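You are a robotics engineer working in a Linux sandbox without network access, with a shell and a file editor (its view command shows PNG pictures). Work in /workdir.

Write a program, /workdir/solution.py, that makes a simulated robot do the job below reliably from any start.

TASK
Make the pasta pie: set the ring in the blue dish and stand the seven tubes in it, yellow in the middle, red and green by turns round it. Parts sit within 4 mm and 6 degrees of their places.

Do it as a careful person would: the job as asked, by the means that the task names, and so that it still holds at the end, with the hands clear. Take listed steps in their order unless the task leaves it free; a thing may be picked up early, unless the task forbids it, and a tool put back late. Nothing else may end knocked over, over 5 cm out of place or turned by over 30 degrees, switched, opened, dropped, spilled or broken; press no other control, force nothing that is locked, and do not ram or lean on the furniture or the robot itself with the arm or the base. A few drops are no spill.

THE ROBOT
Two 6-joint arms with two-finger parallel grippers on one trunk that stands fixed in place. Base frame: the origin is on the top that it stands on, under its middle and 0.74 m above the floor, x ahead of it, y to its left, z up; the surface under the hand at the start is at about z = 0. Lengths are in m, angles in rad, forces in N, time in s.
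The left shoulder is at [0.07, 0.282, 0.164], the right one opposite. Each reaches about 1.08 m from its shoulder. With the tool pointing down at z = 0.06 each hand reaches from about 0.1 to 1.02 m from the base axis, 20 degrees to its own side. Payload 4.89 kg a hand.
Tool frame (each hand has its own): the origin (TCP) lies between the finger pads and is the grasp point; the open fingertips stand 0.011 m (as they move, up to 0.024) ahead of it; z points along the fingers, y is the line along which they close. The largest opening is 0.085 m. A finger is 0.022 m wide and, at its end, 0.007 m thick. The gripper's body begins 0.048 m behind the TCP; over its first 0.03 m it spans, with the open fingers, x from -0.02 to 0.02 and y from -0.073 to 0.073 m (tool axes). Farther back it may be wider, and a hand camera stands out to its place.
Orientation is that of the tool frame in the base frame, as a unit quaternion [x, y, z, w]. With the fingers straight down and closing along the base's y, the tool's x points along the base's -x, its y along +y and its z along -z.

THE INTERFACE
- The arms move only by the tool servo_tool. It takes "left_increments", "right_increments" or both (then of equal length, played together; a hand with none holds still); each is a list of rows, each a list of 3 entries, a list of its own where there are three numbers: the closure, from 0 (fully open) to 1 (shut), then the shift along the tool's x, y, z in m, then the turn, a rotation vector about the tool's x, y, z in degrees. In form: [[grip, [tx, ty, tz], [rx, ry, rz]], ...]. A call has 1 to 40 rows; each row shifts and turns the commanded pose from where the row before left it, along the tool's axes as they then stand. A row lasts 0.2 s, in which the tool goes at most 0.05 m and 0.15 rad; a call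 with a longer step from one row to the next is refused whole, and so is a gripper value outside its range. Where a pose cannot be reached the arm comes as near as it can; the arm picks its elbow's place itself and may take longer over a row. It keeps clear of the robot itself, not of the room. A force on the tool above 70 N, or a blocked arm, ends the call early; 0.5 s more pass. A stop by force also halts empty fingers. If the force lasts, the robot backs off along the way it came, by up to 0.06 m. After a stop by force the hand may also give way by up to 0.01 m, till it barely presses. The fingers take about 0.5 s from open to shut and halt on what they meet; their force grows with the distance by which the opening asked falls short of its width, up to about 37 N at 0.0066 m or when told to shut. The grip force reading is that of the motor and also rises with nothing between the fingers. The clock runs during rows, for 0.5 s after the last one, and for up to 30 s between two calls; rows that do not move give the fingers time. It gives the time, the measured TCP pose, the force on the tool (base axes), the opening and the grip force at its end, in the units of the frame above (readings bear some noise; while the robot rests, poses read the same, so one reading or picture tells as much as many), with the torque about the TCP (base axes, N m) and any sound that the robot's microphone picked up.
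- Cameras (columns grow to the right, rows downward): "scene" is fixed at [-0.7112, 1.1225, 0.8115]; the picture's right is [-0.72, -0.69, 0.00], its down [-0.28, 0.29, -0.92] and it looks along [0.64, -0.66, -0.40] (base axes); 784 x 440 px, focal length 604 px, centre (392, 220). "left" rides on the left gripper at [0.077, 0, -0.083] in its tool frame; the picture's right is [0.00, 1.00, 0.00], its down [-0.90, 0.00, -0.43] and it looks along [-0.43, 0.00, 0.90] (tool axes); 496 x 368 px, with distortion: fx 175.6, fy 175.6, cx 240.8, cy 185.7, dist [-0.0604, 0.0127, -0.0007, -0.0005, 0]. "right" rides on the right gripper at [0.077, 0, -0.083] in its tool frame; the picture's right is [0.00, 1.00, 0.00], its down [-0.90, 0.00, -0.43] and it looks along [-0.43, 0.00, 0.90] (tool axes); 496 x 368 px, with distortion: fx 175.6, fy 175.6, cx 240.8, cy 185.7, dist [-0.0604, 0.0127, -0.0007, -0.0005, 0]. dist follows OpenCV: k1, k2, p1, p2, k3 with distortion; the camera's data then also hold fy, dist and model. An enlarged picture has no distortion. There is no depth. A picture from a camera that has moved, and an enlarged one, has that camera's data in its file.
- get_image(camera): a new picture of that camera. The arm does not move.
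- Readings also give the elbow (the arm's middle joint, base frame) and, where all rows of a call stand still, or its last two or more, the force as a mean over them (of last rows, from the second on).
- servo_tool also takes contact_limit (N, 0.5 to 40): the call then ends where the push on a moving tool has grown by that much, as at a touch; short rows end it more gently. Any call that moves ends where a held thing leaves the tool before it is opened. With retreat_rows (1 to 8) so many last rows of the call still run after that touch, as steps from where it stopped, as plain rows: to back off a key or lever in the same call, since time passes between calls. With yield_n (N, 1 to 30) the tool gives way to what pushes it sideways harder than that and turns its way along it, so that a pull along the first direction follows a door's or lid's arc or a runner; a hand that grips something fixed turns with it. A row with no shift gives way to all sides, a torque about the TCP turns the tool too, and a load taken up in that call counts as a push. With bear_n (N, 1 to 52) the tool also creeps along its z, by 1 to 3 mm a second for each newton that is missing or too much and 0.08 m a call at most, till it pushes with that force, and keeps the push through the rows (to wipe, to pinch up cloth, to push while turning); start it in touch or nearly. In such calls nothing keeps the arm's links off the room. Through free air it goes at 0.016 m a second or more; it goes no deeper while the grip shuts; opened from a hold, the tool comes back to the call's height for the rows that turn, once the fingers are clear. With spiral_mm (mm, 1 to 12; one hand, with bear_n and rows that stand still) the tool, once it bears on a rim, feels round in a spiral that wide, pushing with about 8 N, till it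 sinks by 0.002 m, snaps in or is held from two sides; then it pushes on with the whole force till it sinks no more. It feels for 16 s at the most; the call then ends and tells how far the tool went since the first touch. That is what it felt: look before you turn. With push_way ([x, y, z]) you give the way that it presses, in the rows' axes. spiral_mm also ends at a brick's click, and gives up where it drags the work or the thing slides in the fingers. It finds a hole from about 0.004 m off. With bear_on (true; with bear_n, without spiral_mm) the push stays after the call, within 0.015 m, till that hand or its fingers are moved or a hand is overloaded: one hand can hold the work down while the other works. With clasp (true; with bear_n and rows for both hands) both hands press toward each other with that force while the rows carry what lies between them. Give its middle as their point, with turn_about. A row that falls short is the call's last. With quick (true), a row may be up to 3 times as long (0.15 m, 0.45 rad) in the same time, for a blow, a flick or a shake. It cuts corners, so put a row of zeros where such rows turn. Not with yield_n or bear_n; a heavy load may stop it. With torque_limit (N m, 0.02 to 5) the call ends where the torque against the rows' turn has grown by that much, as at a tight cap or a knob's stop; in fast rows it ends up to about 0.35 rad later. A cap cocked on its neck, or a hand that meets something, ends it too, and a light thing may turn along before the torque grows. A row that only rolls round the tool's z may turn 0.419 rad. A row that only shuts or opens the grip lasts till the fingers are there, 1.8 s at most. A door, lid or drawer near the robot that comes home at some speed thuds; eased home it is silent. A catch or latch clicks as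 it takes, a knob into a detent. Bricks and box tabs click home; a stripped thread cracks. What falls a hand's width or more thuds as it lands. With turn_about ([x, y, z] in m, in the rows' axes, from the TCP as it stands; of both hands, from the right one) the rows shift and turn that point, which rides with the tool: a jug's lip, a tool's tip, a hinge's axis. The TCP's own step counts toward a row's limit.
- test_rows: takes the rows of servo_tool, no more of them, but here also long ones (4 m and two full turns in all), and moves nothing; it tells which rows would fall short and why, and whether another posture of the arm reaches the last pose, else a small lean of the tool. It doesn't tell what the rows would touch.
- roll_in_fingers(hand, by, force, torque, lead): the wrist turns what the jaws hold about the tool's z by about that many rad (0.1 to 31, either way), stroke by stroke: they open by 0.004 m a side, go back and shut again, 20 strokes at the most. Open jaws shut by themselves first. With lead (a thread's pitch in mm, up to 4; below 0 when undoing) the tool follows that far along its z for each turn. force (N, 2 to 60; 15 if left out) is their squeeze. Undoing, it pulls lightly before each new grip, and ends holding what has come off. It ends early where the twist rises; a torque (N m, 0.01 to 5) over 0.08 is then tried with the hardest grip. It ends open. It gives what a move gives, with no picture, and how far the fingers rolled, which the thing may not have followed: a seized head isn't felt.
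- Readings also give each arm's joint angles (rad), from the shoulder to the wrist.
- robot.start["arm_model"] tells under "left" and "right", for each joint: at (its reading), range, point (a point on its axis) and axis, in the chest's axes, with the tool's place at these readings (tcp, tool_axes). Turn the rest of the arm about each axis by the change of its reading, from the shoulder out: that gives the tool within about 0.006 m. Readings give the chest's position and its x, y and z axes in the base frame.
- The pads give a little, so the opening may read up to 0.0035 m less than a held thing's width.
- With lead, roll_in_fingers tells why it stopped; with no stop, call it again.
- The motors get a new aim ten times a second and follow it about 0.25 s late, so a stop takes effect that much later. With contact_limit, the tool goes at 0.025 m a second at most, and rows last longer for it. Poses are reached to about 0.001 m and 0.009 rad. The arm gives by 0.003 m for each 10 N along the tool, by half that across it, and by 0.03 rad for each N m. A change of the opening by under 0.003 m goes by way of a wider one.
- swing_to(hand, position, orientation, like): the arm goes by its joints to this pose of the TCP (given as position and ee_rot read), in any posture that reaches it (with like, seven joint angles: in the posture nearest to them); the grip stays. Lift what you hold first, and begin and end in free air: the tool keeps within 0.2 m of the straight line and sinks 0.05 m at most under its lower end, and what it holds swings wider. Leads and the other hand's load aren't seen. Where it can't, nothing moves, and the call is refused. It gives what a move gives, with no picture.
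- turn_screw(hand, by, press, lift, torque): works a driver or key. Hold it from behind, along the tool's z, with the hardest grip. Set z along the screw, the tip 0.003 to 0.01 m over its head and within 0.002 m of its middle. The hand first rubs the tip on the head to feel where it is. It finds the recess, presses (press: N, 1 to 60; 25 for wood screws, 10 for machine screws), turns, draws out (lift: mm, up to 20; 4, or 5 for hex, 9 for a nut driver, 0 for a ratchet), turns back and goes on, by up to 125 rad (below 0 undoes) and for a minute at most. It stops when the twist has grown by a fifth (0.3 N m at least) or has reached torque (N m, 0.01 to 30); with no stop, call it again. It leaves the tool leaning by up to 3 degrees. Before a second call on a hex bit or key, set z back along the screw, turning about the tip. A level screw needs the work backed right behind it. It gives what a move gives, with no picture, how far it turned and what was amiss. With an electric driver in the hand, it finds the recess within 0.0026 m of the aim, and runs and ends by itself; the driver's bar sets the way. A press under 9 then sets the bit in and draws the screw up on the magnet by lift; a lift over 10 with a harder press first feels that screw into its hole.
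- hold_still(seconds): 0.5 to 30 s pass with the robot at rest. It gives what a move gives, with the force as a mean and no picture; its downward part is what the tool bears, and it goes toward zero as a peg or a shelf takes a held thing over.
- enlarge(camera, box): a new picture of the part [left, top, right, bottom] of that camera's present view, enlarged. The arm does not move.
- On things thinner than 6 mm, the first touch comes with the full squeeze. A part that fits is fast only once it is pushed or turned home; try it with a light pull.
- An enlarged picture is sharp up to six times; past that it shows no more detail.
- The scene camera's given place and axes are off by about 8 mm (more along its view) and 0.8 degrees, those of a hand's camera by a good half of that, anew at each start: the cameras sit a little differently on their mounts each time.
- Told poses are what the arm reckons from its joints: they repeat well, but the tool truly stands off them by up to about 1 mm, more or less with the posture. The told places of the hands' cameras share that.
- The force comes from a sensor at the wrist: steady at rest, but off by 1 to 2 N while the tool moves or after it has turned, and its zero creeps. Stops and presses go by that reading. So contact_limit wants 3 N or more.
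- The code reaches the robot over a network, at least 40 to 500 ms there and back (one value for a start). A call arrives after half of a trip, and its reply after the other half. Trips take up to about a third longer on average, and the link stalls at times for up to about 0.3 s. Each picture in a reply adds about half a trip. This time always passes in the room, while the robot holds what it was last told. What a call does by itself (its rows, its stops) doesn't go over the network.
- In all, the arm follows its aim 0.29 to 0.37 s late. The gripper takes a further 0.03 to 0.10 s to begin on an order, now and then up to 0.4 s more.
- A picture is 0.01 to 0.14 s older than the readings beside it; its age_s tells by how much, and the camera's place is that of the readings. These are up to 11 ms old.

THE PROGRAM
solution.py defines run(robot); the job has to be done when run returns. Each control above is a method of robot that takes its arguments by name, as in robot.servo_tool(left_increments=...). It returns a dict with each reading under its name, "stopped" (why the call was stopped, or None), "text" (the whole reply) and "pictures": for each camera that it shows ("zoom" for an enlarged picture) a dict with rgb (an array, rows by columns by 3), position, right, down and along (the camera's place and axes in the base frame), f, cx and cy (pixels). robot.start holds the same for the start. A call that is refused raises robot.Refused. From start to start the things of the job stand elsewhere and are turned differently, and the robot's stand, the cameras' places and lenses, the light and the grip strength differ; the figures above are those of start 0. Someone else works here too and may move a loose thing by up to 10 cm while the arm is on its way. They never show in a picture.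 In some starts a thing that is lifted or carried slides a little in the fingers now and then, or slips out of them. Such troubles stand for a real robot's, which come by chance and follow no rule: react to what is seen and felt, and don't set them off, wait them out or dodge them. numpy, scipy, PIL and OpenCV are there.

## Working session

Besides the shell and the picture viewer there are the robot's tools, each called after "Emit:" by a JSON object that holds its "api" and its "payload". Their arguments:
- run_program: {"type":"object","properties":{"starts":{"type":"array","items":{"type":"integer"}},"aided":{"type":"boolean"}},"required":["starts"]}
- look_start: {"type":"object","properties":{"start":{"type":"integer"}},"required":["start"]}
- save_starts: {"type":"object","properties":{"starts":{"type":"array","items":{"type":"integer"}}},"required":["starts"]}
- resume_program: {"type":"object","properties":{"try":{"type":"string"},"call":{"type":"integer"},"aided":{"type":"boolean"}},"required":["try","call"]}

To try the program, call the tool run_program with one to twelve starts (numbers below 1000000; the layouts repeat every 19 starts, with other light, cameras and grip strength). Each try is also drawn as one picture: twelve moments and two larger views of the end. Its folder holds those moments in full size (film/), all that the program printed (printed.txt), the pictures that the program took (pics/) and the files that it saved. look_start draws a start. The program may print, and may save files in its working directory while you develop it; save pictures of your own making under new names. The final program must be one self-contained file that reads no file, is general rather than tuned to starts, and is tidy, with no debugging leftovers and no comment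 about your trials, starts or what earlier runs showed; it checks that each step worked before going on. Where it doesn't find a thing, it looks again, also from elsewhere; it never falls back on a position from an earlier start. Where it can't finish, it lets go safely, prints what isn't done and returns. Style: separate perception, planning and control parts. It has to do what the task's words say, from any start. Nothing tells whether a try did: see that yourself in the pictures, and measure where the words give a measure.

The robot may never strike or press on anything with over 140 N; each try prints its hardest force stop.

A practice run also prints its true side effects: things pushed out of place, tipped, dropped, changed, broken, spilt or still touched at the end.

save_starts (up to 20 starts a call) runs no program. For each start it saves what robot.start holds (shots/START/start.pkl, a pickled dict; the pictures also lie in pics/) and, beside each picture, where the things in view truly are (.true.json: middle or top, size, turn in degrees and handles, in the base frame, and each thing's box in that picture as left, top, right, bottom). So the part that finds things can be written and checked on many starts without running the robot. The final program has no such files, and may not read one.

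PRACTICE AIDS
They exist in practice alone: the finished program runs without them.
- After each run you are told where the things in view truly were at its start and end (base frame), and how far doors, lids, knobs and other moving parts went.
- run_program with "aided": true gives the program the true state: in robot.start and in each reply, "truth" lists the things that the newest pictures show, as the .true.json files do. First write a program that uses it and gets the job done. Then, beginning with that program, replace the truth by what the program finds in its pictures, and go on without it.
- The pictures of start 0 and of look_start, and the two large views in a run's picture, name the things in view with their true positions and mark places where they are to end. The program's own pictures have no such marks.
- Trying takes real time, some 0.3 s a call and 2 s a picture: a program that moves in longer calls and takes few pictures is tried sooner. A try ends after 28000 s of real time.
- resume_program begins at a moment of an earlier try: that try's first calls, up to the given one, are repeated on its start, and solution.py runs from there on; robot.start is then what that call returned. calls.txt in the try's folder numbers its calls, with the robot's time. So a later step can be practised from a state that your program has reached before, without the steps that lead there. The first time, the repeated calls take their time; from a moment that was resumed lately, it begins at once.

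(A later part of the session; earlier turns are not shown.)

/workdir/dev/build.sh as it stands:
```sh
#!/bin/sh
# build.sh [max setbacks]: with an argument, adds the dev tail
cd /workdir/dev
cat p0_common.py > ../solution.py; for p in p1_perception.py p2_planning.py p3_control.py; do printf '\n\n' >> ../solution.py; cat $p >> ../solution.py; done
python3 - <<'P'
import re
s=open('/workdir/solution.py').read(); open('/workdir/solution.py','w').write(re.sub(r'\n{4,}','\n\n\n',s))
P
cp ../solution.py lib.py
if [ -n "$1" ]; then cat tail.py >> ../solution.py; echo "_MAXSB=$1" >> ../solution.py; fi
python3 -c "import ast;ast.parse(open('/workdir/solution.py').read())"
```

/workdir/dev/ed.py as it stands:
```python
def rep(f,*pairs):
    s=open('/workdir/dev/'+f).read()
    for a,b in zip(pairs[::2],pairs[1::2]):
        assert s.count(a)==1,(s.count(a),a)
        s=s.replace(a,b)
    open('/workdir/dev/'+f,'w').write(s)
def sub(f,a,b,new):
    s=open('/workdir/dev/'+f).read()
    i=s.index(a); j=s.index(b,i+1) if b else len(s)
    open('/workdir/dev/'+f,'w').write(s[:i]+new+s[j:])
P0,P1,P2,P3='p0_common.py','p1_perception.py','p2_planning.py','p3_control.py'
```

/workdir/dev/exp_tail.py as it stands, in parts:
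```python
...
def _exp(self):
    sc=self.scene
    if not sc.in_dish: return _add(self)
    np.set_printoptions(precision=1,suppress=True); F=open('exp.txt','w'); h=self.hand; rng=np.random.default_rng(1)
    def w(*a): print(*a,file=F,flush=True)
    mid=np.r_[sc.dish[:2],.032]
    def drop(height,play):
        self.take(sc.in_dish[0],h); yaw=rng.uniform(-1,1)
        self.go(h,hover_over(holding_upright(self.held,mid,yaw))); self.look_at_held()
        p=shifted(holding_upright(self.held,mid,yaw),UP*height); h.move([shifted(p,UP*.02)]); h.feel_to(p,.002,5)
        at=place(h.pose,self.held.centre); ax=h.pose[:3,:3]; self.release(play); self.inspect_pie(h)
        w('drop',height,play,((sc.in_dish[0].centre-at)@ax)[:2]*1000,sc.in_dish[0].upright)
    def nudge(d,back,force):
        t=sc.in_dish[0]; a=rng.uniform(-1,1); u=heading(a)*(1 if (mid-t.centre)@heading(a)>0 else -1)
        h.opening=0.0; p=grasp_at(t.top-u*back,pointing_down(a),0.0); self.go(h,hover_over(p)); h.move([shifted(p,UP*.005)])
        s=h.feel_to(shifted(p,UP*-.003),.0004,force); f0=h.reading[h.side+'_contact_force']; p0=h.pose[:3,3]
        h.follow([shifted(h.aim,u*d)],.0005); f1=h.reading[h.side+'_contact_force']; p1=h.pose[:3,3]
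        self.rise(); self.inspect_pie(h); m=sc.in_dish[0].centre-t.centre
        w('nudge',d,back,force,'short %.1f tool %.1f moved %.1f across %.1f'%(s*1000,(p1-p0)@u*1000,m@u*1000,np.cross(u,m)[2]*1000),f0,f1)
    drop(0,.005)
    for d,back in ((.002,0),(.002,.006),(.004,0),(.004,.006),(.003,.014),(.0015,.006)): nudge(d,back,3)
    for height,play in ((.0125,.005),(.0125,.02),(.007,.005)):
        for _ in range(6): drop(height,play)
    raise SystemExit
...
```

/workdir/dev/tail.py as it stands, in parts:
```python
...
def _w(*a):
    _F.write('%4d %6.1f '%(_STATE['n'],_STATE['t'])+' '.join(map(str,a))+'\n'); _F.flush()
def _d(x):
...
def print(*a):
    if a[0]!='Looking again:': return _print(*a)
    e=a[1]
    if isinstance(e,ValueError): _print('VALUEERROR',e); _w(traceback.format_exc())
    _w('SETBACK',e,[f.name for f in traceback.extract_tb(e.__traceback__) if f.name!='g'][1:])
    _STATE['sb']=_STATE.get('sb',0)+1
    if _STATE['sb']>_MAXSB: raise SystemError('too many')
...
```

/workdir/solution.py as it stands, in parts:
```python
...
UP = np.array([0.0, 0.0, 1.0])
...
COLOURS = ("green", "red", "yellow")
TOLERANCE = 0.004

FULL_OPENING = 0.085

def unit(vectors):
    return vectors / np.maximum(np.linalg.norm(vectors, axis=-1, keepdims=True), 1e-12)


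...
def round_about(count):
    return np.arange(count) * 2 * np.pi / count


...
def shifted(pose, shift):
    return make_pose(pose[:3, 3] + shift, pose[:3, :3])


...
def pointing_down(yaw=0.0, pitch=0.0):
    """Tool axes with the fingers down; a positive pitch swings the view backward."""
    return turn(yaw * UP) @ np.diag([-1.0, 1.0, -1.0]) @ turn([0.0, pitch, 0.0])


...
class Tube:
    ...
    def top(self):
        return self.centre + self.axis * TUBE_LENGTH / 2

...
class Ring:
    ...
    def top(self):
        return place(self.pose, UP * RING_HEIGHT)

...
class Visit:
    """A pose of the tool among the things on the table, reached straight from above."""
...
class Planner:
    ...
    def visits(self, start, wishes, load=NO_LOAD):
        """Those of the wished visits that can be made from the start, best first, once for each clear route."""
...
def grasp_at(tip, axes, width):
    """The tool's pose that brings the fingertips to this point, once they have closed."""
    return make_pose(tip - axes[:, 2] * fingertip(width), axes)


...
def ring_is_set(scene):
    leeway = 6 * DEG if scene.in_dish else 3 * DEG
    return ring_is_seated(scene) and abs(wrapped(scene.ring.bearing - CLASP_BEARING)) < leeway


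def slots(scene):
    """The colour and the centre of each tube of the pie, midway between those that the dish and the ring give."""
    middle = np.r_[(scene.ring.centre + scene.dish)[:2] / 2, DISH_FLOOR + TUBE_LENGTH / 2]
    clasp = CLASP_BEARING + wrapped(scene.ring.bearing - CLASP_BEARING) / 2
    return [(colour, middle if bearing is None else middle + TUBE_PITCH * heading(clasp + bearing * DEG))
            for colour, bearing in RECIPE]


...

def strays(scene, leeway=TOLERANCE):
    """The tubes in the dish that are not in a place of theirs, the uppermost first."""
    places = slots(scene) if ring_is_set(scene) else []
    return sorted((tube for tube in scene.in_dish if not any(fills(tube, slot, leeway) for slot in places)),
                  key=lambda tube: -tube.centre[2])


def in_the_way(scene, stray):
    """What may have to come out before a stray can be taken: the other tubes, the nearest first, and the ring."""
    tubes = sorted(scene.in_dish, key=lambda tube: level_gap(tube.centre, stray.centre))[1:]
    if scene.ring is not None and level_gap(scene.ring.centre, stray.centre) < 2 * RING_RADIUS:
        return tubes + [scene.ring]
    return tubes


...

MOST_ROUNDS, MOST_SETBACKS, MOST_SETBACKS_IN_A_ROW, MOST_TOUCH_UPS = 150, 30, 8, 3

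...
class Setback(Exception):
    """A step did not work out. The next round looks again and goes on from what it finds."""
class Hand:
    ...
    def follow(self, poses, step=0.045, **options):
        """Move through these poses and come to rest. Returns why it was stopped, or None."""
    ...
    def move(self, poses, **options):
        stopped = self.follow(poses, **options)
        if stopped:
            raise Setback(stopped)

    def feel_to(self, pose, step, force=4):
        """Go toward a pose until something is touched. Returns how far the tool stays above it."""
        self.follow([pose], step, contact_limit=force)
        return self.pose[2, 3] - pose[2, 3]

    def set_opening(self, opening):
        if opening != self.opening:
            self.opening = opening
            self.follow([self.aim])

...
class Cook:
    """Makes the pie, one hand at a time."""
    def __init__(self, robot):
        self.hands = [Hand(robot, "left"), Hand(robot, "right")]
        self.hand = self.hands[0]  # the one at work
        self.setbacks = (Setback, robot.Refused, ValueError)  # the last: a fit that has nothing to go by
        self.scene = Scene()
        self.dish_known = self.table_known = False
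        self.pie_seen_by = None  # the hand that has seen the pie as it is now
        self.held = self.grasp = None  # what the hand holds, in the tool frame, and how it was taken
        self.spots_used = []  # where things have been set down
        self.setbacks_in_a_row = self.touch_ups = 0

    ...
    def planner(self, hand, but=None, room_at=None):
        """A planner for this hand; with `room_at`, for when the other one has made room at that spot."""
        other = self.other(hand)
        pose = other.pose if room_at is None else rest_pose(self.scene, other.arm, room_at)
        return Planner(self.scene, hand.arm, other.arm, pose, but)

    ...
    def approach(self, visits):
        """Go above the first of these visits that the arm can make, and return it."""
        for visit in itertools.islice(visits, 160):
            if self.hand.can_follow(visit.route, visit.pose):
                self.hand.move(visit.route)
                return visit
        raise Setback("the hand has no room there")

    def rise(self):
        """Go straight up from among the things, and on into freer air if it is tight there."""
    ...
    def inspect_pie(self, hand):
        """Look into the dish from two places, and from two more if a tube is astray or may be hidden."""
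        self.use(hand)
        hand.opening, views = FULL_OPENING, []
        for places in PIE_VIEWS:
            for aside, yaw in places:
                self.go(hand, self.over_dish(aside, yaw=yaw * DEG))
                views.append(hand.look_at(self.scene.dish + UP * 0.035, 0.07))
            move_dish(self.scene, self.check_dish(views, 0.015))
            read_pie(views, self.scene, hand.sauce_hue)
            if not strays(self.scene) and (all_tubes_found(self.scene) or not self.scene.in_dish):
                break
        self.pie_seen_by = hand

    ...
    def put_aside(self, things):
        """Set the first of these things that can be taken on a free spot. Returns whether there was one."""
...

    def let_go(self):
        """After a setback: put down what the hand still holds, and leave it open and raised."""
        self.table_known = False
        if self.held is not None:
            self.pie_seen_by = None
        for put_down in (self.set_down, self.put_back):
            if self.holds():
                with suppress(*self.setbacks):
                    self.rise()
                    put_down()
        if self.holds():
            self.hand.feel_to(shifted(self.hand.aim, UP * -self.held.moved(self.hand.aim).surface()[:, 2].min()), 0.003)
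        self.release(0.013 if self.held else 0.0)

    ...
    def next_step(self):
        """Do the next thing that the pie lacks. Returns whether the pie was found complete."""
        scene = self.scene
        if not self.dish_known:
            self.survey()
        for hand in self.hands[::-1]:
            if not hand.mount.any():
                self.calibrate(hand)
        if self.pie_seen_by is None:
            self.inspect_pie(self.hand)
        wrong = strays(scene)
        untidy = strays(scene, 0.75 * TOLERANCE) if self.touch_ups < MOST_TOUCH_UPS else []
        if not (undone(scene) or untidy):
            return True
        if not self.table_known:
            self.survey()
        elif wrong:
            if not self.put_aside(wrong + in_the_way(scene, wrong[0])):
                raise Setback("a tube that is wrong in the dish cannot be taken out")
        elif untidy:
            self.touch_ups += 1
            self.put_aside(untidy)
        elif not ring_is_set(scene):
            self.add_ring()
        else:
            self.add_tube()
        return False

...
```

Emit:
{"api": "run_program", "payload": {"starts": [305], "aided": true}}

```text
start 305: the program ran to its end; ended at 1245 s after 797 calls; force stops 0; side effects: none; picture: runs/034_start305/film.png
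truly, at the start (base frame, m): baking ring middle [0.351, 0.245, 0.017], turned 79.0 degrees; filled pasta tube middle [0.401, -0.389, 0.024], turned -48.0 degrees; filled pasta tube middle [0.317, 0.097, 0.034], turned 46.0 degrees; filled pasta tube middle [0.433, 0.02, 0.024], turned 158.0 degrees; filled pasta tube middle [0.345, -0.286, 0.034], turned 121.0 degrees; filled pasta tube middle [0.244, 0.067, 0.034], turned 171.0 degrees; filled pasta tube middle [0.498, -0.29, 0.024], turned 175.0 degrees; filled pasta tube middle [0.441, -0.333, 0.024], turned -2.0 degrees; leaflet middle [0.622, -0.023, 0.133], turned -83.0 degrees; floured board middle [0.307, 0.081, 0.005], turned -90.0 degrees; floured board middle [0.332, -0.255, 0.005], turned -97.0 degrees; iron pie dish middle [0.355, -0.089, 0.009], turned -90.0 degrees
truly, at the end (base frame, m): baking ring middle [0.353, -0.095, 0.025], turned -109.0 degrees; filled pasta tube middle [0.401, -0.389, 0.024], turned -48.0 degrees; filled pasta tube middle [0.317, 0.097, 0.034], turned 46.0 degrees; filled pasta tube middle [0.354, -0.09, 0.032], turned -84.0 degrees; filled pasta tube middle [0.345, -0.286, 0.034], turned 121.0 degrees; filled pasta tube middle [0.244, 0.067, 0.034], turned 171.0 degrees; filled pasta tube middle [0.498, -0.29, 0.024], turned 175.0 degrees; filled pasta tube middle [0.441, -0.333, 0.024], turned -2.0 degrees; iron pie dish middle [0.355, -0.089, 0.009], turned -90.0 degrees; floured board middle [0.332, -0.255, 0.005], turned -97.0 degrees; floured board middle [0.307, 0.081, 0.005], turned -90.0 degrees; leaflet middle [0.622, -0.023, 0.133], turned -83.0 degrees
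```

```bash
cd /workdir/dev; ./build.sh; cat ../runs/034_start305/exp.txt
```

```text
drop 0 0.005 [0.5 0.6] True
nudge 0.002 0 3 short 2.9 tool 1.4 moved 0.1 across -0.1 [-0.3, 0.2, 0.3] [-0.3, 0.4, 0.4]
nudge 0.002 0.006 3 short 3.0 tool 1.3 moved 0.0 across 0.0 [-0.1, -0.4, 0.5] [-0.5, 0.0, 0.5]
nudge 0.004 0 3 short 2.9 tool 3.3 moved -0.1 across -0.0 [0.5, 1.2, 0.4] [0.4, 0.7, 0.0]
nudge 0.004 0.006 3 short 3.1 tool 4.8 moved 0.1 across 0.0 [-0.6, 0.5, 0.2] [0.3, 0.3, -0.5]
nudge 0.003 0.014 3 short 2.8 tool 3.0 moved 0.2 across -0.1 [0.2, 0.7, 1.4] [0.5, 1.2, 0.6]
nudge 0.0015 0.006 3 short 3.1 tool 2.1 moved -0.2 across 0.1 [0.1, 1.1, 0.8] [0.6, 0.3, -0.1]
drop 0.0125 0.005 [ 0.5 -0.2] True
drop 0.0125 0.005 [-1.2 -0.3] True
drop 0.0125 0.005 [ 0.3 -0.1] True
drop 0.0125 0.005 [0.4 0. ] True
drop 0.0125 0.005 [ 0.1 -0.7] True
drop 0.0125 0.005 [0.2 0.2] True
drop 0.0125 0.02 [0.6 0. ] True
drop 0.0125 0.02 [0. 0.] True
drop 0.0125 0.02 [-0.   0.1] True
drop 0.0125 0.02 [ 0.3 -0.2] True
drop 0.0125 0.02 [ 0.8 -0.3] True
drop 0.0125 0.02 [ 0.1 -0.2] True
drop 0.007 0.005 [ 0.4 -0.2] True
drop 0.007 0.005 [ 0.2 -0.2] True
drop 0.007 0.005 [ 0.3 -0.2] True
drop 0.007 0.005 [0.3 0.4] True
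drop 0.007 0.005 [ 0.5 -0.5] True
drop 0.007 0.005 [ 1.  -0.3] True
```

```bash
cd /workdir/dev; ./build.sh; python3 - <<'P'
from ed import *
rep('exp_tail.py',"s=h.feel_to(shifted(p,UP*-.003),.0004,force)","s=h.feel_to(shifted(p,UP*-.003),.0006,3)",
"h.follow([shifted(h.aim,u*d)],.0005)","h.follow([h.aim]*4+[shifted(h.aim,u*d)],.0005,bear_n=force)",
"for d,back in ((.002,0),(.002,.006),(.004,0),(.004,.006),(.003,.014),(.0015,.006)): nudge(d,back,3)",
"for f,d,back in itertools.product((2,5),(.002,.004),(0,.006,.014,.021)): nudge(d,back,f)",
"for _ in range(6): drop","for _ in range(0): drop")
P
cat exp_tail.py >> ../solution.py
```

```text
(no output)
```

Emit:
{"api": "run_program", "payload": {"starts": [305], "aided": true}}

```text
start 305: the program ran to its end; ended at 744 s after 455 calls; force stops 0; side effects: none; picture: runs/035_start305/film.png
truly, at the start (base frame, m): baking ring middle [0.351, 0.245, 0.017], turned 79.0 degrees; filled pasta tube middle [0.401, -0.389, 0.024], turned -48.0 degrees; filled pasta tube middle [0.317, 0.097, 0.034], turned 46.0 degrees; filled pasta tube middle [0.433, 0.02, 0.024], turned 158.0 degrees; filled pasta tube middle [0.345, -0.286, 0.034], turned 121.0 degrees; filled pasta tube middle [0.244, 0.067, 0.034], turned 171.0 degrees; filled pasta tube middle [0.498, -0.29, 0.024], turned 175.0 degrees; filled pasta tube middle [0.441, -0.333, 0.024], turned -2.0 degrees; leaflet middle [0.622, -0.023, 0.133], turned -83.0 degrees; floured board middle [0.307, 0.081, 0.005], turned -90.0 degrees; floured board middle [0.332, -0.255, 0.005], turned -97.0 degrees; iron pie dish middle [0.355, -0.089, 0.009], turned -90.0 degrees
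truly, at the end (base frame, m): baking ring middle [0.353, -0.094, 0.025], turned -109.0 degrees; filled pasta tube middle [0.401, -0.389, 0.024], turned -48.0 degrees; filled pasta tube middle [0.317, 0.097, 0.034], turned 46.0 degrees; filled pasta tube middle [0.356, -0.09, 0.032], turned -150.0 degrees; filled pasta tube middle [0.345, -0.286, 0.034], turned 121.0 degrees; filled pasta tube middle [0.244, 0.067, 0.034], turned 171.0 degrees; filled pasta tube middle [0.498, -0.29, 0.024], turned 175.0 degrees; filled pasta tube middle [0.441, -0.333, 0.024], turned -2.0 degrees; iron pie dish middle [0.355, -0.089, 0.009], turned -90.0 degrees; floured board middle [0.332, -0.255, 0.005], turned -97.0 degrees; floured board middle [0.307, 0.081, 0.005], turned -90.0 degrees; leaflet middle [0.622, -0.023, 0.133], turned -83.0 degrees
```

```bash
cd /workdir/dev; ./build.sh; cat ../runs/035_start305/exp.txt
```

```text
drop 0 0.005 [-0.2 -0.1] True
nudge 0.002 0 2 short 3.0 tool 1.9 moved 1.0 across 0.0 [0.8, 0.4, -0.1] [1.0, 0.8, 0.4]
nudge 0.002 0.006 2 short 3.1 tool 1.9 moved 2.0 across 0.0 [-0.5, -0.1, 0.3] [1.0, -1.3, 2.3]
nudge 0.002 0.014 2 short 2.9 tool 2.5 moved 1.3 across -0.6 [0.5, 0.4, 0.6] [0.0, -0.1, 0.0]
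nudge 0.002 0.021 2 short 3.0 tool 1.9 moved 1.1 across -0.5 [-0.6, -0.2, 0.5] [0.3, -0.4, -0.1]
nudge 0.004 0 2 short 3.2 tool 3.5 moved 0.9 across 0.2 [0.4, -0.1, 0.5] [-0.5, -0.8, 0.6]
nudge 0.004 0.006 2 short 3.1 tool 3.4 moved 1.6 across 0.2 [-0.6, 0.4, 0.9] [-1.1, 0.1, 3.0]
nudge 0.004 0.014 2 short 3.0 tool 3.2 moved 3.2 across 0.3 [0.2, -0.3, 0.0] [2.1, 0.1, 2.5]
nudge 0.004 0.021 2 short 2.8 tool 4.4 moved 0.7 across -0.2 [0.3, 0.0, 0.7] [-0.8, 0.2, 2.7]
nudge 0.002 0 5 short 3.0 tool 1.7 moved 1.0 across 0.1 [0.0, -0.4, 1.1] [-1.3, 1.6, 5.0]
nudge 0.002 0.006 5 short 3.0 tool 1.0 moved 0.7 across -0.2 [-0.7, -0.1, 0.3] [-2.2, -1.8, 4.6]
nudge 0.002 0.014 5 short 2.9 tool 0.8 moved 1.0 across 0.1 [-0.4, -0.2, 0.5] [2.6, 1.0, 5.0]
nudge 0.002 0.021 5 short 3.0 tool 1.4 moved 1.7 across -0.6 [-0.1, 0.0, 0.5] [-1.9, 1.2, 4.8]
nudge 0.004 0 5 short 2.9 tool 3.1 moved 2.9 across -0.1 [-0.3, 0.2, 0.4] [-1.8, -1.1, 3.8]
nudge 0.004 0.006 5 short 3.0 tool 2.3 moved 1.6 across -0.1 [-0.8, -0.2, 0.1] [2.6, -1.0, 5.1]
nudge 0.004 0.014 5 short 2.9 tool 2.7 moved 2.6 across -0.0 [1.0, -0.1, 0.1] [2.0, 0.2, 5.6]
nudge 0.004 0.021 5 short 2.9 tool 3.6 moved 3.4 across -0.1 [-0.2, -0.4, -0.1] [-2.0, 1.1, 5.4]
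```

```bash
cd /workdir/dev; python3 - <<'P'
from ed import *
rep(P0,'''TOLERANCE = 0.004
''','''TOLERANCE = 0.004
NUDGE_FROM, NUDGE_UP_TO = 0.002, 0.008  # a tube so far off its place is slid there
''')
rep(P2,'''def in_the_way(scene, stray):''','''def correction(scene, tube):
    """The level shift that takes a tube to the nearest place in the pie."""
    return min(((centre - tube.centre) * [1, 1, 0] for _, centre in slots(scene)), key=np.linalg.norm)


def in_the_way(scene, stray):''')
rep(P3,'MOST_TOUCH_UPS = 150, 30, 8, 3','MOST_NUDGES = 150, 30, 8, 20',
'self.setbacks_in_a_row = self.touch_ups = 0','self.setbacks_in_a_row = self.nudges = 0',
'if not strays(self.scene) and','if not strays(self.scene, NUDGE_FROM) and',
'''        wrong = strays(scene)
        untidy = strays(scene, 0.75 * TOLERANCE) if self.touch_ups < MOST_TOUCH_UPS else []
''','''        may_nudge = self.nudges < MOST_NUDGES
        wrong = strays(scene, NUDGE_UP_TO if may_nudge else TOLERANCE)
        untidy = strays(scene, NUDGE_FROM if may_nudge else TOLERANCE)
''','''            self.touch_ups += 1
            self.put_aside(untidy)
''','''            self.nudge(max(untidy, key=lambda tube: np.linalg.norm(correction(scene, tube))))
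''','''    def let_go(self):''','''    def nudge(self, tube):
        """Slide a tube of the pie toward its place, with the shut fingertips bearing lightly on its top."""
        hand, shift = self.hand, correction(self.scene, tube)
        self.nudges += 1
        wishes = [Visit(grasp_at(tube.top + UP * 0.005, pointing_down(yaw), 0.0), 0.0) for yaw in round_about(12)]
        above = self.approach(self.planner(hand).visits(hand.aim, wishes)).pose
        self.pie_seen_by = None
        hand.set_opening(0.0)
        if (hand.feel_to(above, 0.004, 6) > 0.003
                or not 0.001 < hand.feel_to(shifted(above, UP * -0.008), 0.0006) < 0.005):
            raise Setback("the tube's top is not where it was")
        slack = unit(shift) * 0.0008  # by which the arm lags under the drag
        hand.move([hand.aim] * 4 + [shifted(hand.aim, shift + slack)], step=0.0005, bear_n=5)
        self.rise()

    def let_go(self):''')
P
grep -n "strays(" p*_*.py; python3 - <<'P'
from ed import *
rep(P2,'def strays(scene, leeway=TOLERANCE):','def strays(scene, leeway):')
P
./build.sh; awk 'length>120' ../solution.py
cat > nudge_tail.py <<'P'

# shove tubes off their places at several stages, to test the nudging
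_DONE=set(); _ns=Cook.next_step; _co=correction; _rng=np.random.default_rng(3)
def _ns2(self):
    global correction
    sc=self.scene
    if self.pie_seen_by is None and sc.in_dish and self.dish_known: self.inspect_pie(self.hand)
    n=len(sc.in_dish)
    if n and ring_is_set(sc): _w('OFF',[round(float(np.linalg.norm(_co(sc,t)))*1000,1) for t in sc.in_dish],_d(sc.ring))
    for key in ((2,0),(5,0),(7,0),(7,1),(7,2)):
        if n==key[0] and key not in _DONE and not strays(sc,NUDGE_FROM):
            _DONE.add(key); T=[t for t in sc.in_dish if t.colour!='yellow']; t=T[_rng.integers(len(T))]
            s=unit(np.cross(UP,t.centre-sc.dish))*_rng.choice([-1,1])*_rng.uniform(.004,.0065)
            correction=lambda *a:s
            try: _w('SHOVE',_d(t),_d(s)); self.nudge(t); self.nudges-=1
            finally: correction=_co
            return False
    return _ns(self)
Cook.next_step=_ns2
P
./build.sh 12; cat nudge_tail.py >> ../solution.py
```

```text
p2_planning.py:398:def strays(scene, leeway=TOLERANCE):
p3_control.py:227:            if not strays(self.scene, NUDGE_FROM) and (all_tubes_found(self.scene) or not self.scene.in_dish):
p3_control.py:438:        wrong = strays(scene, NUDGE_UP_TO if may_nudge else TOLERANCE)
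p3_control.py:439:        untidy = strays(scene, NUDGE_FROM if may_nudge else TOLERANCE)
```

Emit:
{"api": "run_program", "payload": {"starts": [305,313,318], "aided": true}}

```text
start 305: the program ran to its end; ended at 774 s after 497 calls; force stops 0; side effects: none; picture: runs/036_start305/film.png
truly, at the start (base frame, m): baking ring middle [0.351, 0.245, 0.017], turned 79.0 degrees; filled pasta tube middle [0.401, -0.389, 0.024], turned -48.0 degrees; filled pasta tube middle [0.317, 0.097, 0.034], turned 46.0 degrees; filled pasta tube middle [0.433, 0.02, 0.024], turned 158.0 degrees; filled pasta tube middle [0.345, -0.286, 0.034], turned 121.0 degrees; filled pasta tube middle [0.244, 0.067, 0.034], turned 171.0 degrees; filled pasta tube middle [0.498, -0.29, 0.024], turned 175.0 degrees; filled pasta tube middle [0.441, -0.333, 0.024], turned -2.0 degrees; leaflet middle [0.622, -0.023, 0.133], turned -83.0 degrees; floured board middle [0.307, 0.081, 0.005], turned -90.0 degrees; floured board middle [0.332, -0.255, 0.005], turned -97.0 degrees; iron pie dish middle [0.355, -0.089, 0.009], turned -90.0 degrees
truly, at the end (base frame, m): baking ring middle [0.354, -0.094, 0.025], turned -109.0 degrees; filled pasta tube middle [0.355, -0.088, 0.032], turned -4.0 degrees; filled pasta tube middle [0.382, -0.104, 0.032], turned 7.0 degrees; filled pasta tube middle [0.383, -0.073, 0.032], turned 149.0 degrees; filled pasta tube middle [0.329, -0.105, 0.032], turned 153.0 degrees; filled pasta tube middle [0.328, -0.074, 0.032], turned 142.0 degrees; filled pasta tube middle [0.355, -0.058, 0.032], turned 165.0 degrees; filled pasta tube middle [0.355, -0.119, 0.032], turned 57.0 degrees; floured board middle [0.332, -0.255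, 0.005], turned -97.0 degrees; iron pie dish middle [0.355, -0.089, 0.009], turned -90.0 degrees; leaflet middle [0.622, -0.023, 0.133], turned -83.0 degrees; floured board middle [0.307, 0.081, 0.005], turned -90.0 degrees
The pasta pie is made.
setbacks 0

start 313: the program ran to its end; ended at 1534 s after 706 calls; force stops 0; side effects: none; picture: runs/036_start313/film.png
truly, at the start (base frame, m): baking ring middle [0.191, 0.171, 0.017], turned 5.0 degrees; filled pasta tube middle [0.368, 0.228, 0.015], turned -10.0 degrees; filled pasta tube middle [0.444, 0.126, 0.034], turned -153.0 degrees; filled pasta tube middle [0.298, -0.16, 0.034], turned 101.0 degrees; filled pasta tube middle [0.37, 0.123, 0.034], turned 91.0 degrees; filled pasta tube middle [0.318, -0.215, 0.034], turned -178.0 degrees; filled pasta tube middle [0.318, -0.313, 0.024], turned 24.0 degrees; leaflet middle [0.612, -0.036, 0.133], turned -93.0 degrees; floured board middle [0.377, 0.116, 0.005], turned -94.0 degrees
truly, at the end (base frame, m): baking ring middle [0.353, -0.045, 0.025], turned -110.0 degrees; filled pasta tube middle [0.355, -0.04, 0.032], turned -97.0 degrees; filled pasta tube middle [0.328, -0.056, 0.032], turned -39.0 degrees; filled pasta tube middle [0.382, -0.024, 0.032], turned -179.0 degrees; filled pasta tube middle [0.382, -0.056, 0.032], turned 92.0 degrees; filled pasta tube middle [0.327, -0.025, 0.032], turned 132.0 degrees; filled pasta tube middle [0.356, -0.007, 0.032], turned -159.0 degrees; filled pasta tube middle [0.355, -0.07, 0.032], turned 56.0 degrees; floured board middle [0.296, -0.203, 0.005], turned -86.0 degrees; floured board middle [0.377, 0.116, 0.005], turned -94.0 degrees; leaflet middle [0.612,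 -0.036, 0.133], turned -93.0 degrees; iron pie dish middle [0.355, -0.039, 0.009], turned -90.0 degrees
The pasta pie is made.
setbacks 1

start 318: the program ran to its end; ended at 993 s after 591 calls; force stops 0; side effects: none; picture: runs/036_start318/film.png
truly, at the start (base frame, m): baking ring middle [0.255, 0.43, 0.017], turned -149.0 degrees; filled pasta tube middle [0.305, -0.202, 0.034], turned -86.0 degrees; filled pasta tube middle [0.014, 0.236, 0.024], turned 46.0 degrees; filled pasta tube middle [0.257, 0.164, 0.034], turned -135.0 degrees; filled pasta tube middle [0.253, -0.132, 0.034], turned -144.0 degrees; filled pasta tube middle [0.218, 0.231, 0.034], turned 35.0 degrees; filled pasta tube middle [0.326, -0.144, 0.034], turned -161.0 degrees; filled pasta tube middle [0.062, -0.07, 0.024], turned 66.0 degrees; leaflet middle [0.498, 0.034, 0.133], turned -102.0 degrees; iron pie dish middle [0.255, 0.011, 0.009], turned -90.0 degrees; floured board middle [0.268, -0.172, 0.005], turned -86.0 degrees; floured board middle [0.228, 0.18, 0.005], turned -90.0 degrees
truly, at the end (base frame, m): baking ring middle [0.253, 0.006, 0.025], turned -108.0 degrees; filled pasta tube middle [0.255, 0.011, 0.032], turned -51.0 degrees; filled pasta tube middle [0.227, -0.004, 0.032], turned 62.0 degrees; filled pasta tube middle [0.282, 0.028, 0.032], turned -143.0 degrees; filled pasta tube middle [0.254, 0.043, 0.032], turned -81.0 degrees; filled pasta tube middle [0.229, 0.027, 0.032], turned 25.0 degrees; filled pasta tube middle [0.283, -0.003, 0.032], turned -121.0 degrees; filled pasta tube middle [0.254, -0.019, 0.032], turned 74.0 degrees; leaflet middle [0.498, 0.034, 0.133], turned -102.0 degrees; floured board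 middle [0.268, -0.172, 0.005], turned -86.0 degrees; floured board middle [0.228, 0.18, 0.005], turned -90.0 degrees
The pasta pie is made.
setbacks 1
```

```bash
cd /workdir/dev; ./build.sh; for s in 305 313 318; do echo == $s; grep -E "OFF|SHOVE|SETBACK|VALUE" ../runs/036_start$s/trace.txt | cut -c13-130 | uniq; done
```

```text
== 305
OFF [1.0, 0.6] ring[355.  -88.7   8. ] b-109.5 t[0. 0.]
SHOVE g[382.  -73.8  32. ] t0.0 [ 2.3 -4.  -0. ]
OFF [2.1, 3.6] ring[355.5 -88.7   8. ] b-109.5 t[0. 0.]
OFF [2.2, 1.3] ring[355.4 -88.6   8. ] b-109.5 t[0. 0.]
OFF [0.9, 1.4] ring[355.  -88.5   8. ] b-109.5 t[0. 0.]
OFF [0.9, 1.3] ring[354.7 -88.7   8. ] b-109.5 t[0. 0.]
OFF [0.4, 0.9, 1.4] ring[354.5 -88.6   8. ] b-109.5 t[0. 0.]
OFF [1.0, 0.4, 0.8, 1.4] ring[354.6 -88.7   8. ] b-109.5 t[0. 0.]
OFF [1.0, 0.3, 0.3, 0.9, 1.4] ring[354.6 -88.7   8. ] b-109.5 t[0. 0.]
SHOVE g[326.6 -74.2  32. ] t0.0 [-2.6 -4.8  0. ]
OFF [4.8, 0.4, 0.3, 0.8, 1.5] ring[354.7 -88.7   8. ] b-109.0 t[0. 0.]
OFF [1.6, 0.2, 0.3, 0.9, 1.5] ring[354.3 -88.5   8. ] b-109.5 t[0. 0.]
OFF [1.4, 0.5, 0.1, 0.5, 1.1, 1.5] ring[354.3 -88.9   8. ] b-109.5 t[0. 0.]
OFF [1.2, 0.9, 0.3, 0.7, 0.6, 1.0, 1.6] ring[354.2 -89.    8. ] b-109.0 t[0. 0.]
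SHOVE g[326.6 -74.9  32. ] t0.0 [ 2.4  4.5 -0. ]
OFF [0.7, 2.5, 0.5, 0.3, 1.3, 0.8, 1.4] ring[354.5 -88.9   8. ] b-109.0 t[0. 0.]
OFF [0.3, 0.9, 0.3, 0.6, 1.6, 1.1, 1.7] ring[354.4 -88.9   8. ] b-109.0 t[0. 0.]
SHOVE r[355.5 -57.3  32. ] t0.0 [ 4.4 -0.1 -0. ]
OFF [0.5, 0.7, 0.6, 0.4, 4.1, 0.7, 1.8] ring[354.5 -89.1   8. ] b-109.0 t[0. 0.]
OFF [0.4, 1.0, 0.7, 0.3, 0.6, 1.1, 1.9] ring[354.2 -89.    8. ] b-109.5 t[0. 0.]
SHOVE r[ 382.2 -104.8   32. ] t0.0 [ 2.1  3.8 -0. ]
OFF [0.4, 0.8, 0.3, 0.6, 0.5, 1.5, 2.9] ring[354.4 -88.8   8. ] b-109.0 t[0. 0.]
OFF [0.5, 1.0, 0.7, 0.3, 0.6, 0.4, 1.6] ring[354.2 -88.8   8. ] b-109.5 t[0. 0.]
== 313
SETBACK the fingers met something on the way down ['_ns2', 'next_step', 'add_ring', 'set_ring', 'take']
OFF [1.2, 1.2] ring[355.6 -39.5   8. ] b-110.5 t[0. 0.]
SHOVE g[381.3 -23.3  32. ] t0.0 [ 2.4 -3.9 -0. ]
OFF [1.5, 2.4] ring[355.9 -39.6   8. ] b-110.5 t[0. 0.]
OFF [1.7, 0.8] ring[355.6 -39.5   8. ] b-110.5 t[0. 0.]
OFF [0.4, 1.6, 0.9] ring[355.6 -39.3   8. ] b-110.5 t[0. 0.]
OFF [0.6, 1.7, 0.2, 0.9] ring[355.5 -39.5   8. ] b-110.5 t[0. 0.]
OFF [0.1, 0.7, 1.8, 1.0] ring[355.4 -39.5   8. ] b-110.5 t[0. 0.]
OFF [1.4, 0.6, 1.8, 0.2, 0.9] ring[355.5 -39.8   8. ] b-110.5 t[0. 0.]
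SHOVE r[356.   -8.6  32. ] t0.0 [-5.5  0.2  0. ]
OFF [4.0, 1.5, 1.6, 1.5, 0.9] ring[355.8 -39.5   8. ] b-110.5 t[0. 0.]
OFF [1.3, 1.4, 0.8, 1.8, 0.9] ring[355.4 -39.8   8. ] b-110.5 t[0. 0.]
OFF [1.3, 0.3, 1.3, 0.9, 1.7, 0.8] ring[355.5 -39.8   8. ] b-110.5 t[0. 0.]
OFF [1.3, 0.8, 0.4, 1.0, 1.5, 1.8, 1.0] ring[354.7 -40.4   8. ] b-110.0 t[0. 0.]
SHOVE r[328.6 -54.3  32. ] t0.0 [-2.5  4.4 -0. ]
OFF [1.1, 0.4, 1.1, 1.5, 1.9, 0.9, 1.1] ring[354.4 -40.2   8. ] b-110.0 t[0. 0.]
SHOVE r[383.  -56.7  32. ] t0.0 [-2.3 -3.7  0. ]
OFF [1.1, 0.4, 1.0, 1.3, 2.1, 1.0, 0.8] ring[354.5 -40.4   8. ] b-110.5 t[0. 0.]
OFF [1.1, 1.1, 0.3, 1.0, 1.3, 2.1, 0.7] ring[354.6 -40.3   8. ] b-110.5 t[0. 0.]
OFF [1.2, 0.4, 0.9, 1.4, 2.0, 1.1, 0.7] ring[354.5 -40.2   8. ] b-110.5 t[0. 0.]
OFF [1.1, 0.3, 0.9, 1.3, 2.0, 1.1, 0.7] ring[354.6 -40.3   8. ] b-110.5 t[0. 0.]
OFF [1.1, 0.4, 0.9, 1.4, 2.0, 1.1, 0.7] ring[354.8 -40.1   8. ] b-110.5 t[0. 0.]
OFF [1.1, 0.4, 1.0, 1.3, 2.1, 0.7, 1.1] ring[354.7 -40.2   8. ] b-110.5 t[0. 0.]
OFF [1.1, 1.1, 0.4, 1.0, 1.3, 2.0, 0.7] ring[354.8 -40.2   8. ] b-110.5 t[0. 0.]
OFF [1.0, 1.1, 0.4, 1.0, 1.3, 2.0, 0.7] ring[354.8 -40.    8. ] b-110.5 t[0. 0.]
OFF [1.1, 0.4, 0.9, 1.3, 2.0, 1.1, 0.6] ring[354.9 -40.1   8. ] b-110.5 t[0. 0.]
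SHOVE g[327.2 -23.7  32. ] t0.0 [-2.1 -3.8  0. ]
OFF [4.3, 1.9, 0.6, 1.2, 1.8, 2.0, 1.3] ring[353.8 -40.    8. ] b-109.5 t[0. 0.]
OFF [1.8, 0.6, 1.2, 1.8, 2.1, 1.3, 1.3] ring[353.8 -40.    8. ] b-109.5 t[0. 0.]
OFF [1.8, 1.3, 0.5, 1.2, 1.7, 2.0, 1.2] ring[354. -40.   8.] b-109.5 t[0. 0.]
OFF [2.0, 1.5, 0.7, 1.2, 1.7, 1.9, 1.2] ring[354. -40.   8.] b-110.0 t[0. 0.]
== 318
OFF [1.0, 1.1] ring[254.9   9.7   8. ] b-109.0 t[0. 0.]
SHOVE g[281.3  24.6  32. ] t0.0 [ 2.2 -4.  -0. ]
OFF [1.0, 1.7] ring[254.9   9.8   8. ] b-109.0 t[0. 0.]
OFF [0.9, 1.6] ring[255.2  11.    8. ] b-109.0 t[0. 0.]
SETBACK the fingers do not hold what they should ['_ns2', 'next_step', 'add_tube', 'stand_in_pie', 'take', 'check_hold
OFF [1.0, 1.6] ring[255.4  11.    8. ] b-109.0 t[0. 0.]
OFF [1.2, 1.0, 1.6] ring[255.4  11.1   8. ] b-109.0 t[0. 0.]
OFF [1.1, 1.1, 1.7] ring[254.9   9.8   8. ] b-109.0 t[0. 0.]
OFF [1.2, 1.2, 1.1, 1.7] ring[254.7   9.9   8. ] b-109.0 t[0. 0.]
OFF [0.9, 1.2, 1.1, 0.9, 1.7] ring[254.7   9.8   8. ] b-109.0 t[0. 0.]
SHOVE r[255.   42.2  32. ] t0.0 [-5.5 -0.   0. ]
OFF [0.7, 1.4, 1.1, 1.5, 2.1] ring[254.8  10.5   8. ] b-108.5 t[0. 0.]
OFF [1.1, 1.2, 1.1, 1.5, 0.9] ring[254.5  10.3   8. ] b-108.5 t[0. 0.]
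OFF [1.0, 1.3, 1.0, 1.4, 0.8] ring[254.9  11.5   8. ] b-108.5 t[0. 0.]
OFF [1.0, 1.3, 0.2, 0.3, 1.3, 0.8] ring[255.   11.6   8. ] b-108.5 t[0. 0.]
OFF [1.1, 1.2, 0.2, 0.5, 1.5, 1.0] ring[254.6  10.4   8. ] b-108.5 t[0. 0.]
OFF [0.4, 1.2, 1.4, 0.2, 0.5, 1.3, 1.0] ring[254.1   9.7   8. ] b-108.5 t[0. 0.]
SHOVE r[227.7  -6.2  32. ] t0.0 [-2.6  4.4 -0. ]
OFF [2.3, 0.5, 1.8, 0.4, 0.2, 1.0, 0.2] ring[255.2  10.1   8. ] b-109.5 t[0. 0.]
OFF [2.5, 1.4, 1.5, 0.4, 0.3, 1.3, 0.9] ring[254.2   9.6   8. ] b-108.0 t[0. 0.]
OFF [1.3, 1.4, 1.4, 0.2, 0.5, 1.3, 1.0] ring[254.3   9.8   8. ] b-108.5 t[0. 0.]
SHOVE g[255.2 -20.9  32. ] t0.0 [-4.4  0.  -0. ]
OFF [1.3, 1.3, 1.3, 1.4, 0.4, 1.2, 1.0] ring[254.2   9.7   8. ] b-108.5 t[0. 0.]
SHOVE r[282.3  -6.3  32. ] t0.0 [ 2.2  3.7 -0. ]
OFF [1.6, 1.4, 1.5, 1.5, 0.3, 3.2, 1.5] ring[254.2   9.8   8. ] b-108.0 t[0. 0.]
OFF [1.5, 1.4, 1.5, 1.5, 0.3, 1.9, 1.4] ring[254.3   9.8   8. ] b-108.0 t[0. 0.]
```

```bash
cd /workdir/dev; T=../runs/036_start313/trace.txt; n=$(grep -n "OFF \[1.2, 0.4, 0.9, 1.4, 2.0" $T | cut -d: -f1); sed -n "$n,+42p" $T | grep -E "approach|feel_to|!|in \[" | cut -c1-235 | awk '!/ in \[/ || ++c%2==0' | head -18; grep -B3 SETBACK $T | cut -c1-170; grep -m4 "look_closely" $T | cut -c1-170
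```

```text
 520 1087.2 approach . -> V([382.5 -57.2  85. ] z[ 0.  0. -1.] x[-0.9 -0.5  0. ] o0 c0.3 rp0)  
 522 1093.2 feel_to right [382.5 -57.2  85. ] 0.0040 6 -> 0.0008 at[382.9 -57.1  85.8] w0.0 F[0.1, -0.1, 0.4] 
 523 1097.1   ! servo_tool {'stopped': "stopped in row 14 (right hand): the force on the tool changed by as much as was asked; the commanded pose now lies on the row's line, as far along as the tool got"}
 523 1097.1 feel_to right [382.5 -57.2  77. ] 0.0006 -> 0.0028 at[382.7 -57.4  79.8] w0.0 F[0.0, -0.6, 0.1] 
        in [r[328.4 -54.2  32. ] t0.0, g[355.  -70.8  32. ] t0.0, y[355.  -40.7  32. ] t0.0, r[355.8  -7.8  32. ] t0.0, r[382.5 -57.2  32. ] t0.0, g[327.  -23.9  32. ] t0.0, g[382.2 -24.9  32. ] t0.0] . -> None  
 539 1133.4 approach . -> V([382.5 -57.2  85. ] z[ 0.  0. -1.] x[-0.9 -0.5  0. ] o0 c0.3 rp0)  
 541 1139.5 feel_to right [382.5 -57.2  85. ] 0.0040 6 -> 0.0002 at[382.5 -57.6  85.2] w0.0 F[-0.4, -0.2, 0.4] 
 542 1143.1   ! servo_tool {'stopped': "stopped in row 13 (right hand): the force on the tool changed by as much as was asked; the commanded pose now lies on the row's line, as far along as the tool got"}
 542 1143.1 feel_to right [382.5 -57.2  77. ] 0.0006 -> 0.0029 at[382.4 -57.8  79.9] w0.0 F[1.0, 0.0, -0.2] 
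        in [r[328.6 -54.1  32. ] t0.0, g[355.2 -70.6  32. ] t0.0, y[355.2 -40.6  32. ] t0.0, r[355.9  -7.6  32. ] t0.0, r[382.7 -57.1  32. ] t0.0, g[327.1 -23.7  32. ] t0.0, g[382.4 -24.7  32. ] t0.0] . -> None  
 558 1179.3 approach . -> V([382.7 -57.1  85. ] z[ 0.  0. -1.] x[-0.9 -0.5  0. ] o0 c0.3 rp0)  
 560 1185.4 feel_to right [382.7 -57.1  85. ] 0.0040 6 -> 0.0003 at[383.1 -57.2  85.3] w0.0 F[-0.2, 0.7, 0.2] 
 561 1189.3   ! servo_tool {'stopped': "stopped in row 13 (right hand): the force on the tool changed by as much as was asked; the commanded pose now lies on the row's line, as far along as the tool got"}
 561 1189.3 feel_to right [382.7 -57.1  77. ] 0.0006 -> 0.0027 at[382.7 -57.5  79.7] w0.0 F[0.4, -0.5, 0.5] 
        in [r[328.5 -54.2  32. ] t0.0, g[355.1 -70.7  32. ] t0.0, y[355.  -40.7  32. ] t0.0, r[355.8  -7.7  32. ] t0.0, r[382.6 -57.1  32. ] t0.0, g[382.3 -24.8  32. ] t0.0, g[327.  -23.8  32. ] t0.0] . -> None  
 100  185.0 feel_to right [145.4 142.6  66. ] 0.0050 6 -> 0.0009 at[145.7 142.7  66.9] w30.0 F[0.2, 0.3, 0.2] 
 101  187.3   ! servo_tool {'stopped': "stopped in row 6 (right hand): the force on the tool changed by as much as was asked; the commanded pose now lies on the row's lin
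 101  187.3 feel_to right [145.4 142.6  41. ] 0.0030 5 -> 0.0165 at[145.8 142.8  57.5] w30.0 F[0.0, -0.3, 1.4] 
 101  187.3 SETBACK the fingers met something on the way down ['_ns2', 'next_step', 'add_ring', 'set_ring', 'take']
  96  175.3 look_closely ring[181.7 169.8   4.7] b0.0 t[0. 0.] -> ring[185.  169.8   0. ] b4.5 t[0. 0.]  
 132  243.8 look_closely ring[ 83.9 170.7   1.6] b0.0 t[0. 0.] -> ring[ 91.1 170.9   0. ] b4.0 t[0. 0.]  
 161  306.1 look_closely g[444.7 127.1  34. ] t0.0 -> g[444.3 125.9  34. ] t0.0  
 189  363.4 look_closely r[ 298. -162.   34.] t0.0 -> r[ 298.3 -160.3   34. ] t0.0  
```

```bash
cd /workdir/dev; python3 - <<'P'
from ed import *
rep(P3,'''        wishes = [Visit(grasp_at(tube.top + UP * 0.005, pointing_down(yaw), 0.0), 0.0) for yaw in round_about(12)]
        above = self.approach(self.planner(hand).visits(hand.aim, wishes)).pose
''','''        above = self.approach(self.planner(hand).visits(hand.aim, touches(tube.top + UP * 0.005, shift))).pose
''')
rep(P2,'''def in_the_way(scene, stray):''','''def touches(point, drag):
    """Visits that bring the shut fingertips to a point, at best with their width along the drag that is to follow."""
    bearing = np.arctan2(drag[1], drag[0])
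    return [Visit(grasp_at(point, pointing_down(bearing + off), 0.0), 0.0, 3 * abs(np.sin(off)))
            for off in round_about(12)]


def in_the_way(scene, stray):''')
P
./build.sh; awk 'length>120' ../solution.py; sed -i 's/((2,0),(5,0),(7,0),(7,1),(7,2))/((3,0),(6,0),(7,0),(7,1),(7,2),(7,3),(7,4))/' nudge_tail.py; ./build.sh 12; cat nudge_tail.py >> ../solution.py
```

```text
(no output)
```

Emit:
{"api": "run_program", "payload": {"starts": [313,315], "aided": true}}

```text
start 313: the program ran to its end; ended at 1485 s after 692 calls; force stops 0; side effects: none; picture: runs/037_start313/film.png
truly, at the start (base frame, m): baking ring middle [0.191, 0.171, 0.017], turned 5.0 degrees; filled pasta tube middle [0.368, 0.228, 0.015], turned -10.0 degrees; filled pasta tube middle [0.444, 0.126, 0.034], turned -153.0 degrees; filled pasta tube middle [0.298, -0.16, 0.034], turned 101.0 degrees; filled pasta tube middle [0.37, 0.123, 0.034], turned 91.0 degrees; filled pasta tube middle [0.318, -0.215, 0.034], turned -178.0 degrees; filled pasta tube middle [0.318, -0.313, 0.024], turned 24.0 degrees; leaflet middle [0.612, -0.036, 0.133], turned -93.0 degrees; floured board middle [0.377, 0.116, 0.005], turned -94.0 degrees
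truly, at the end (base frame, m): baking ring middle [0.354, -0.044, 0.025], turned -112.0 degrees; filled pasta tube middle [0.354, -0.04, 0.032], turned -98.0 degrees; filled pasta tube middle [0.327, -0.054, 0.032], turned -39.0 degrees; filled pasta tube middle [0.329, -0.022, 0.032], turned -129.0 degrees; filled pasta tube middle [0.381, -0.056, 0.032], turned 107.0 degrees; filled pasta tube middle [0.382, -0.023, 0.032], turned 86.0 degrees; filled pasta tube middle [0.356, -0.008, 0.032], turned -162.0 degrees; filled pasta tube middle [0.353, -0.071, 0.032], turned 115.0 degrees; floured board middle [0.296, -0.203, 0.005], turned -86.0 degrees; floured board middle [0.377, 0.116, 0.005], turned -94.0 degrees; leaflet middle [0.612, -0.036, 0.133], turned -93.0 degrees; iron pie dish middle [0.355, -0.039, 0.009], turned -90.0 degrees
The pasta pie is made.
setbacks 1

start 315: the program ran to its end; ended at 1330 s after 744 calls; force stops 0; side effects: none; picture: runs/037_start315/film.png
truly, at the start (base frame, m): baking ring middle [0.243, 0.279, 0.017], turned 137.0 degrees; filled pasta tube middle [0.407, -0.255, 0.024], turned -144.0 degrees; filled pasta tube middle [0.126, 0.121, 0.024], turned 121.0 degrees; filled pasta tube middle [0.409, 0.076, 0.024], turned -28.0 degrees; filled pasta tube middle [0.152, -0.162, 0.024], turned 19.0 degrees; filled pasta tube middle [0.19, -0.039, 0.024], turned -60.0 degrees; filled pasta tube middle [0.327, -0.248, 0.034], turned -77.0 degrees; filled pasta tube middle [0.283, -0.389, 0.024], turned -2.0 degrees; leaflet middle [0.583, -0.033, 0.133], turned -96.0 degrees; floured board middle [0.305, 0.086, 0.005], turned -90.0 degrees; floured board middle [0.306, -0.291, 0.005],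 turned -87.0 degrees
truly, at the end (base frame, m): baking ring middle [0.302, -0.094, 0.025], turned -110.0 degrees; filled pasta tube middle [0.304, -0.089, 0.032], turned -117.0 degrees; filled pasta tube middle [0.332, -0.104, 0.032], turned 115.0 degrees; filled pasta tube middle [0.332, -0.073, 0.032], turned -43.0 degrees; filled pasta tube middle [0.305, -0.057, 0.032], turned 58.0 degrees; filled pasta tube middle [0.279, -0.073, 0.032], turned 6.0 degrees; filled pasta tube middle [0.277, -0.103, 0.032], turned -62.0 degrees; filled pasta tube middle [0.304, -0.119, 0.032], turned 29.0 degrees; floured board middle [0.306, -0.291, 0.005], turned -87.0 degrees; leaflet middle [0.583, -0.033, 0.133], turned -96.0 degrees; iron pie dish middle [0.305, -0.089, 0.009], turned -90.0 degrees; floured board middle [0.305, 0.086, 0.005], turned -90.0 degrees
The pasta pie is made.
setbacks 0
```

```bash
cd /workdir/dev; ./build.sh; for s in 313 315; do echo == $s; python3 - <<P
import re
o=[]
for l in open('../runs/037_start$s/trace.txt'):
    if ' OFF ' in l: v=eval(re.search(r'\[.*?\]',l).group()); o.append('%d:%.1f'%(len(v),max(v)))
    elif 'SHOVE' in l: o.append('\nSHOVE')
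    elif 'SETBACK' in l or 'VALUE' in l: o.append('<'+l[20:60]+'>')
    elif 'approach' in l and ' o0 ' in l: o.append('n')
print(*o)
P
done
```

```text
== 313
2:1.0 <the fingers do not hold what they should> 2:1.0 2:1.0 2:1.0 3:1.9 
SHOVE n 3:4.6 n 3:3.2 n 3:1.5 4:1.6 4:1.8 5:1.7 6:1.7 
SHOVE n 6:5.4 n 6:1.7 6:1.7 7:2.3 n 7:1.9 
SHOVE n 7:3.4 n 7:2.0 
SHOVE n 7:3.1 n 7:1.9 
SHOVE n 7:3.6 n 7:2.2 n 7:1.9 
SHOVE n 7:4.4 n 7:1.7 
SHOVE n 7:6.6 n 7:4.6 n 7:1.9
== 315
2:1.0 2:0.9 3:1.1 
SHOVE n 3:4.8 n 3:2.6 n 3:1.1 4:1.0 4:1.0 5:1.2 6:1.1 
SHOVE n 6:4.7 n 6:2.9 n 6:1.4 7:3.0 n 7:1.7 
SHOVE n 7:4.4 n 7:2.5 n 7:1.7 
SHOVE n 7:1.7 
SHOVE n 7:2.1 n 7:1.8 
SHOVE n 7:6.0 n 7:3.6 n 7:1.4 
SHOVE n 7:4.9 n 7:3.8 n 7:3.7 n 7:1.6
```

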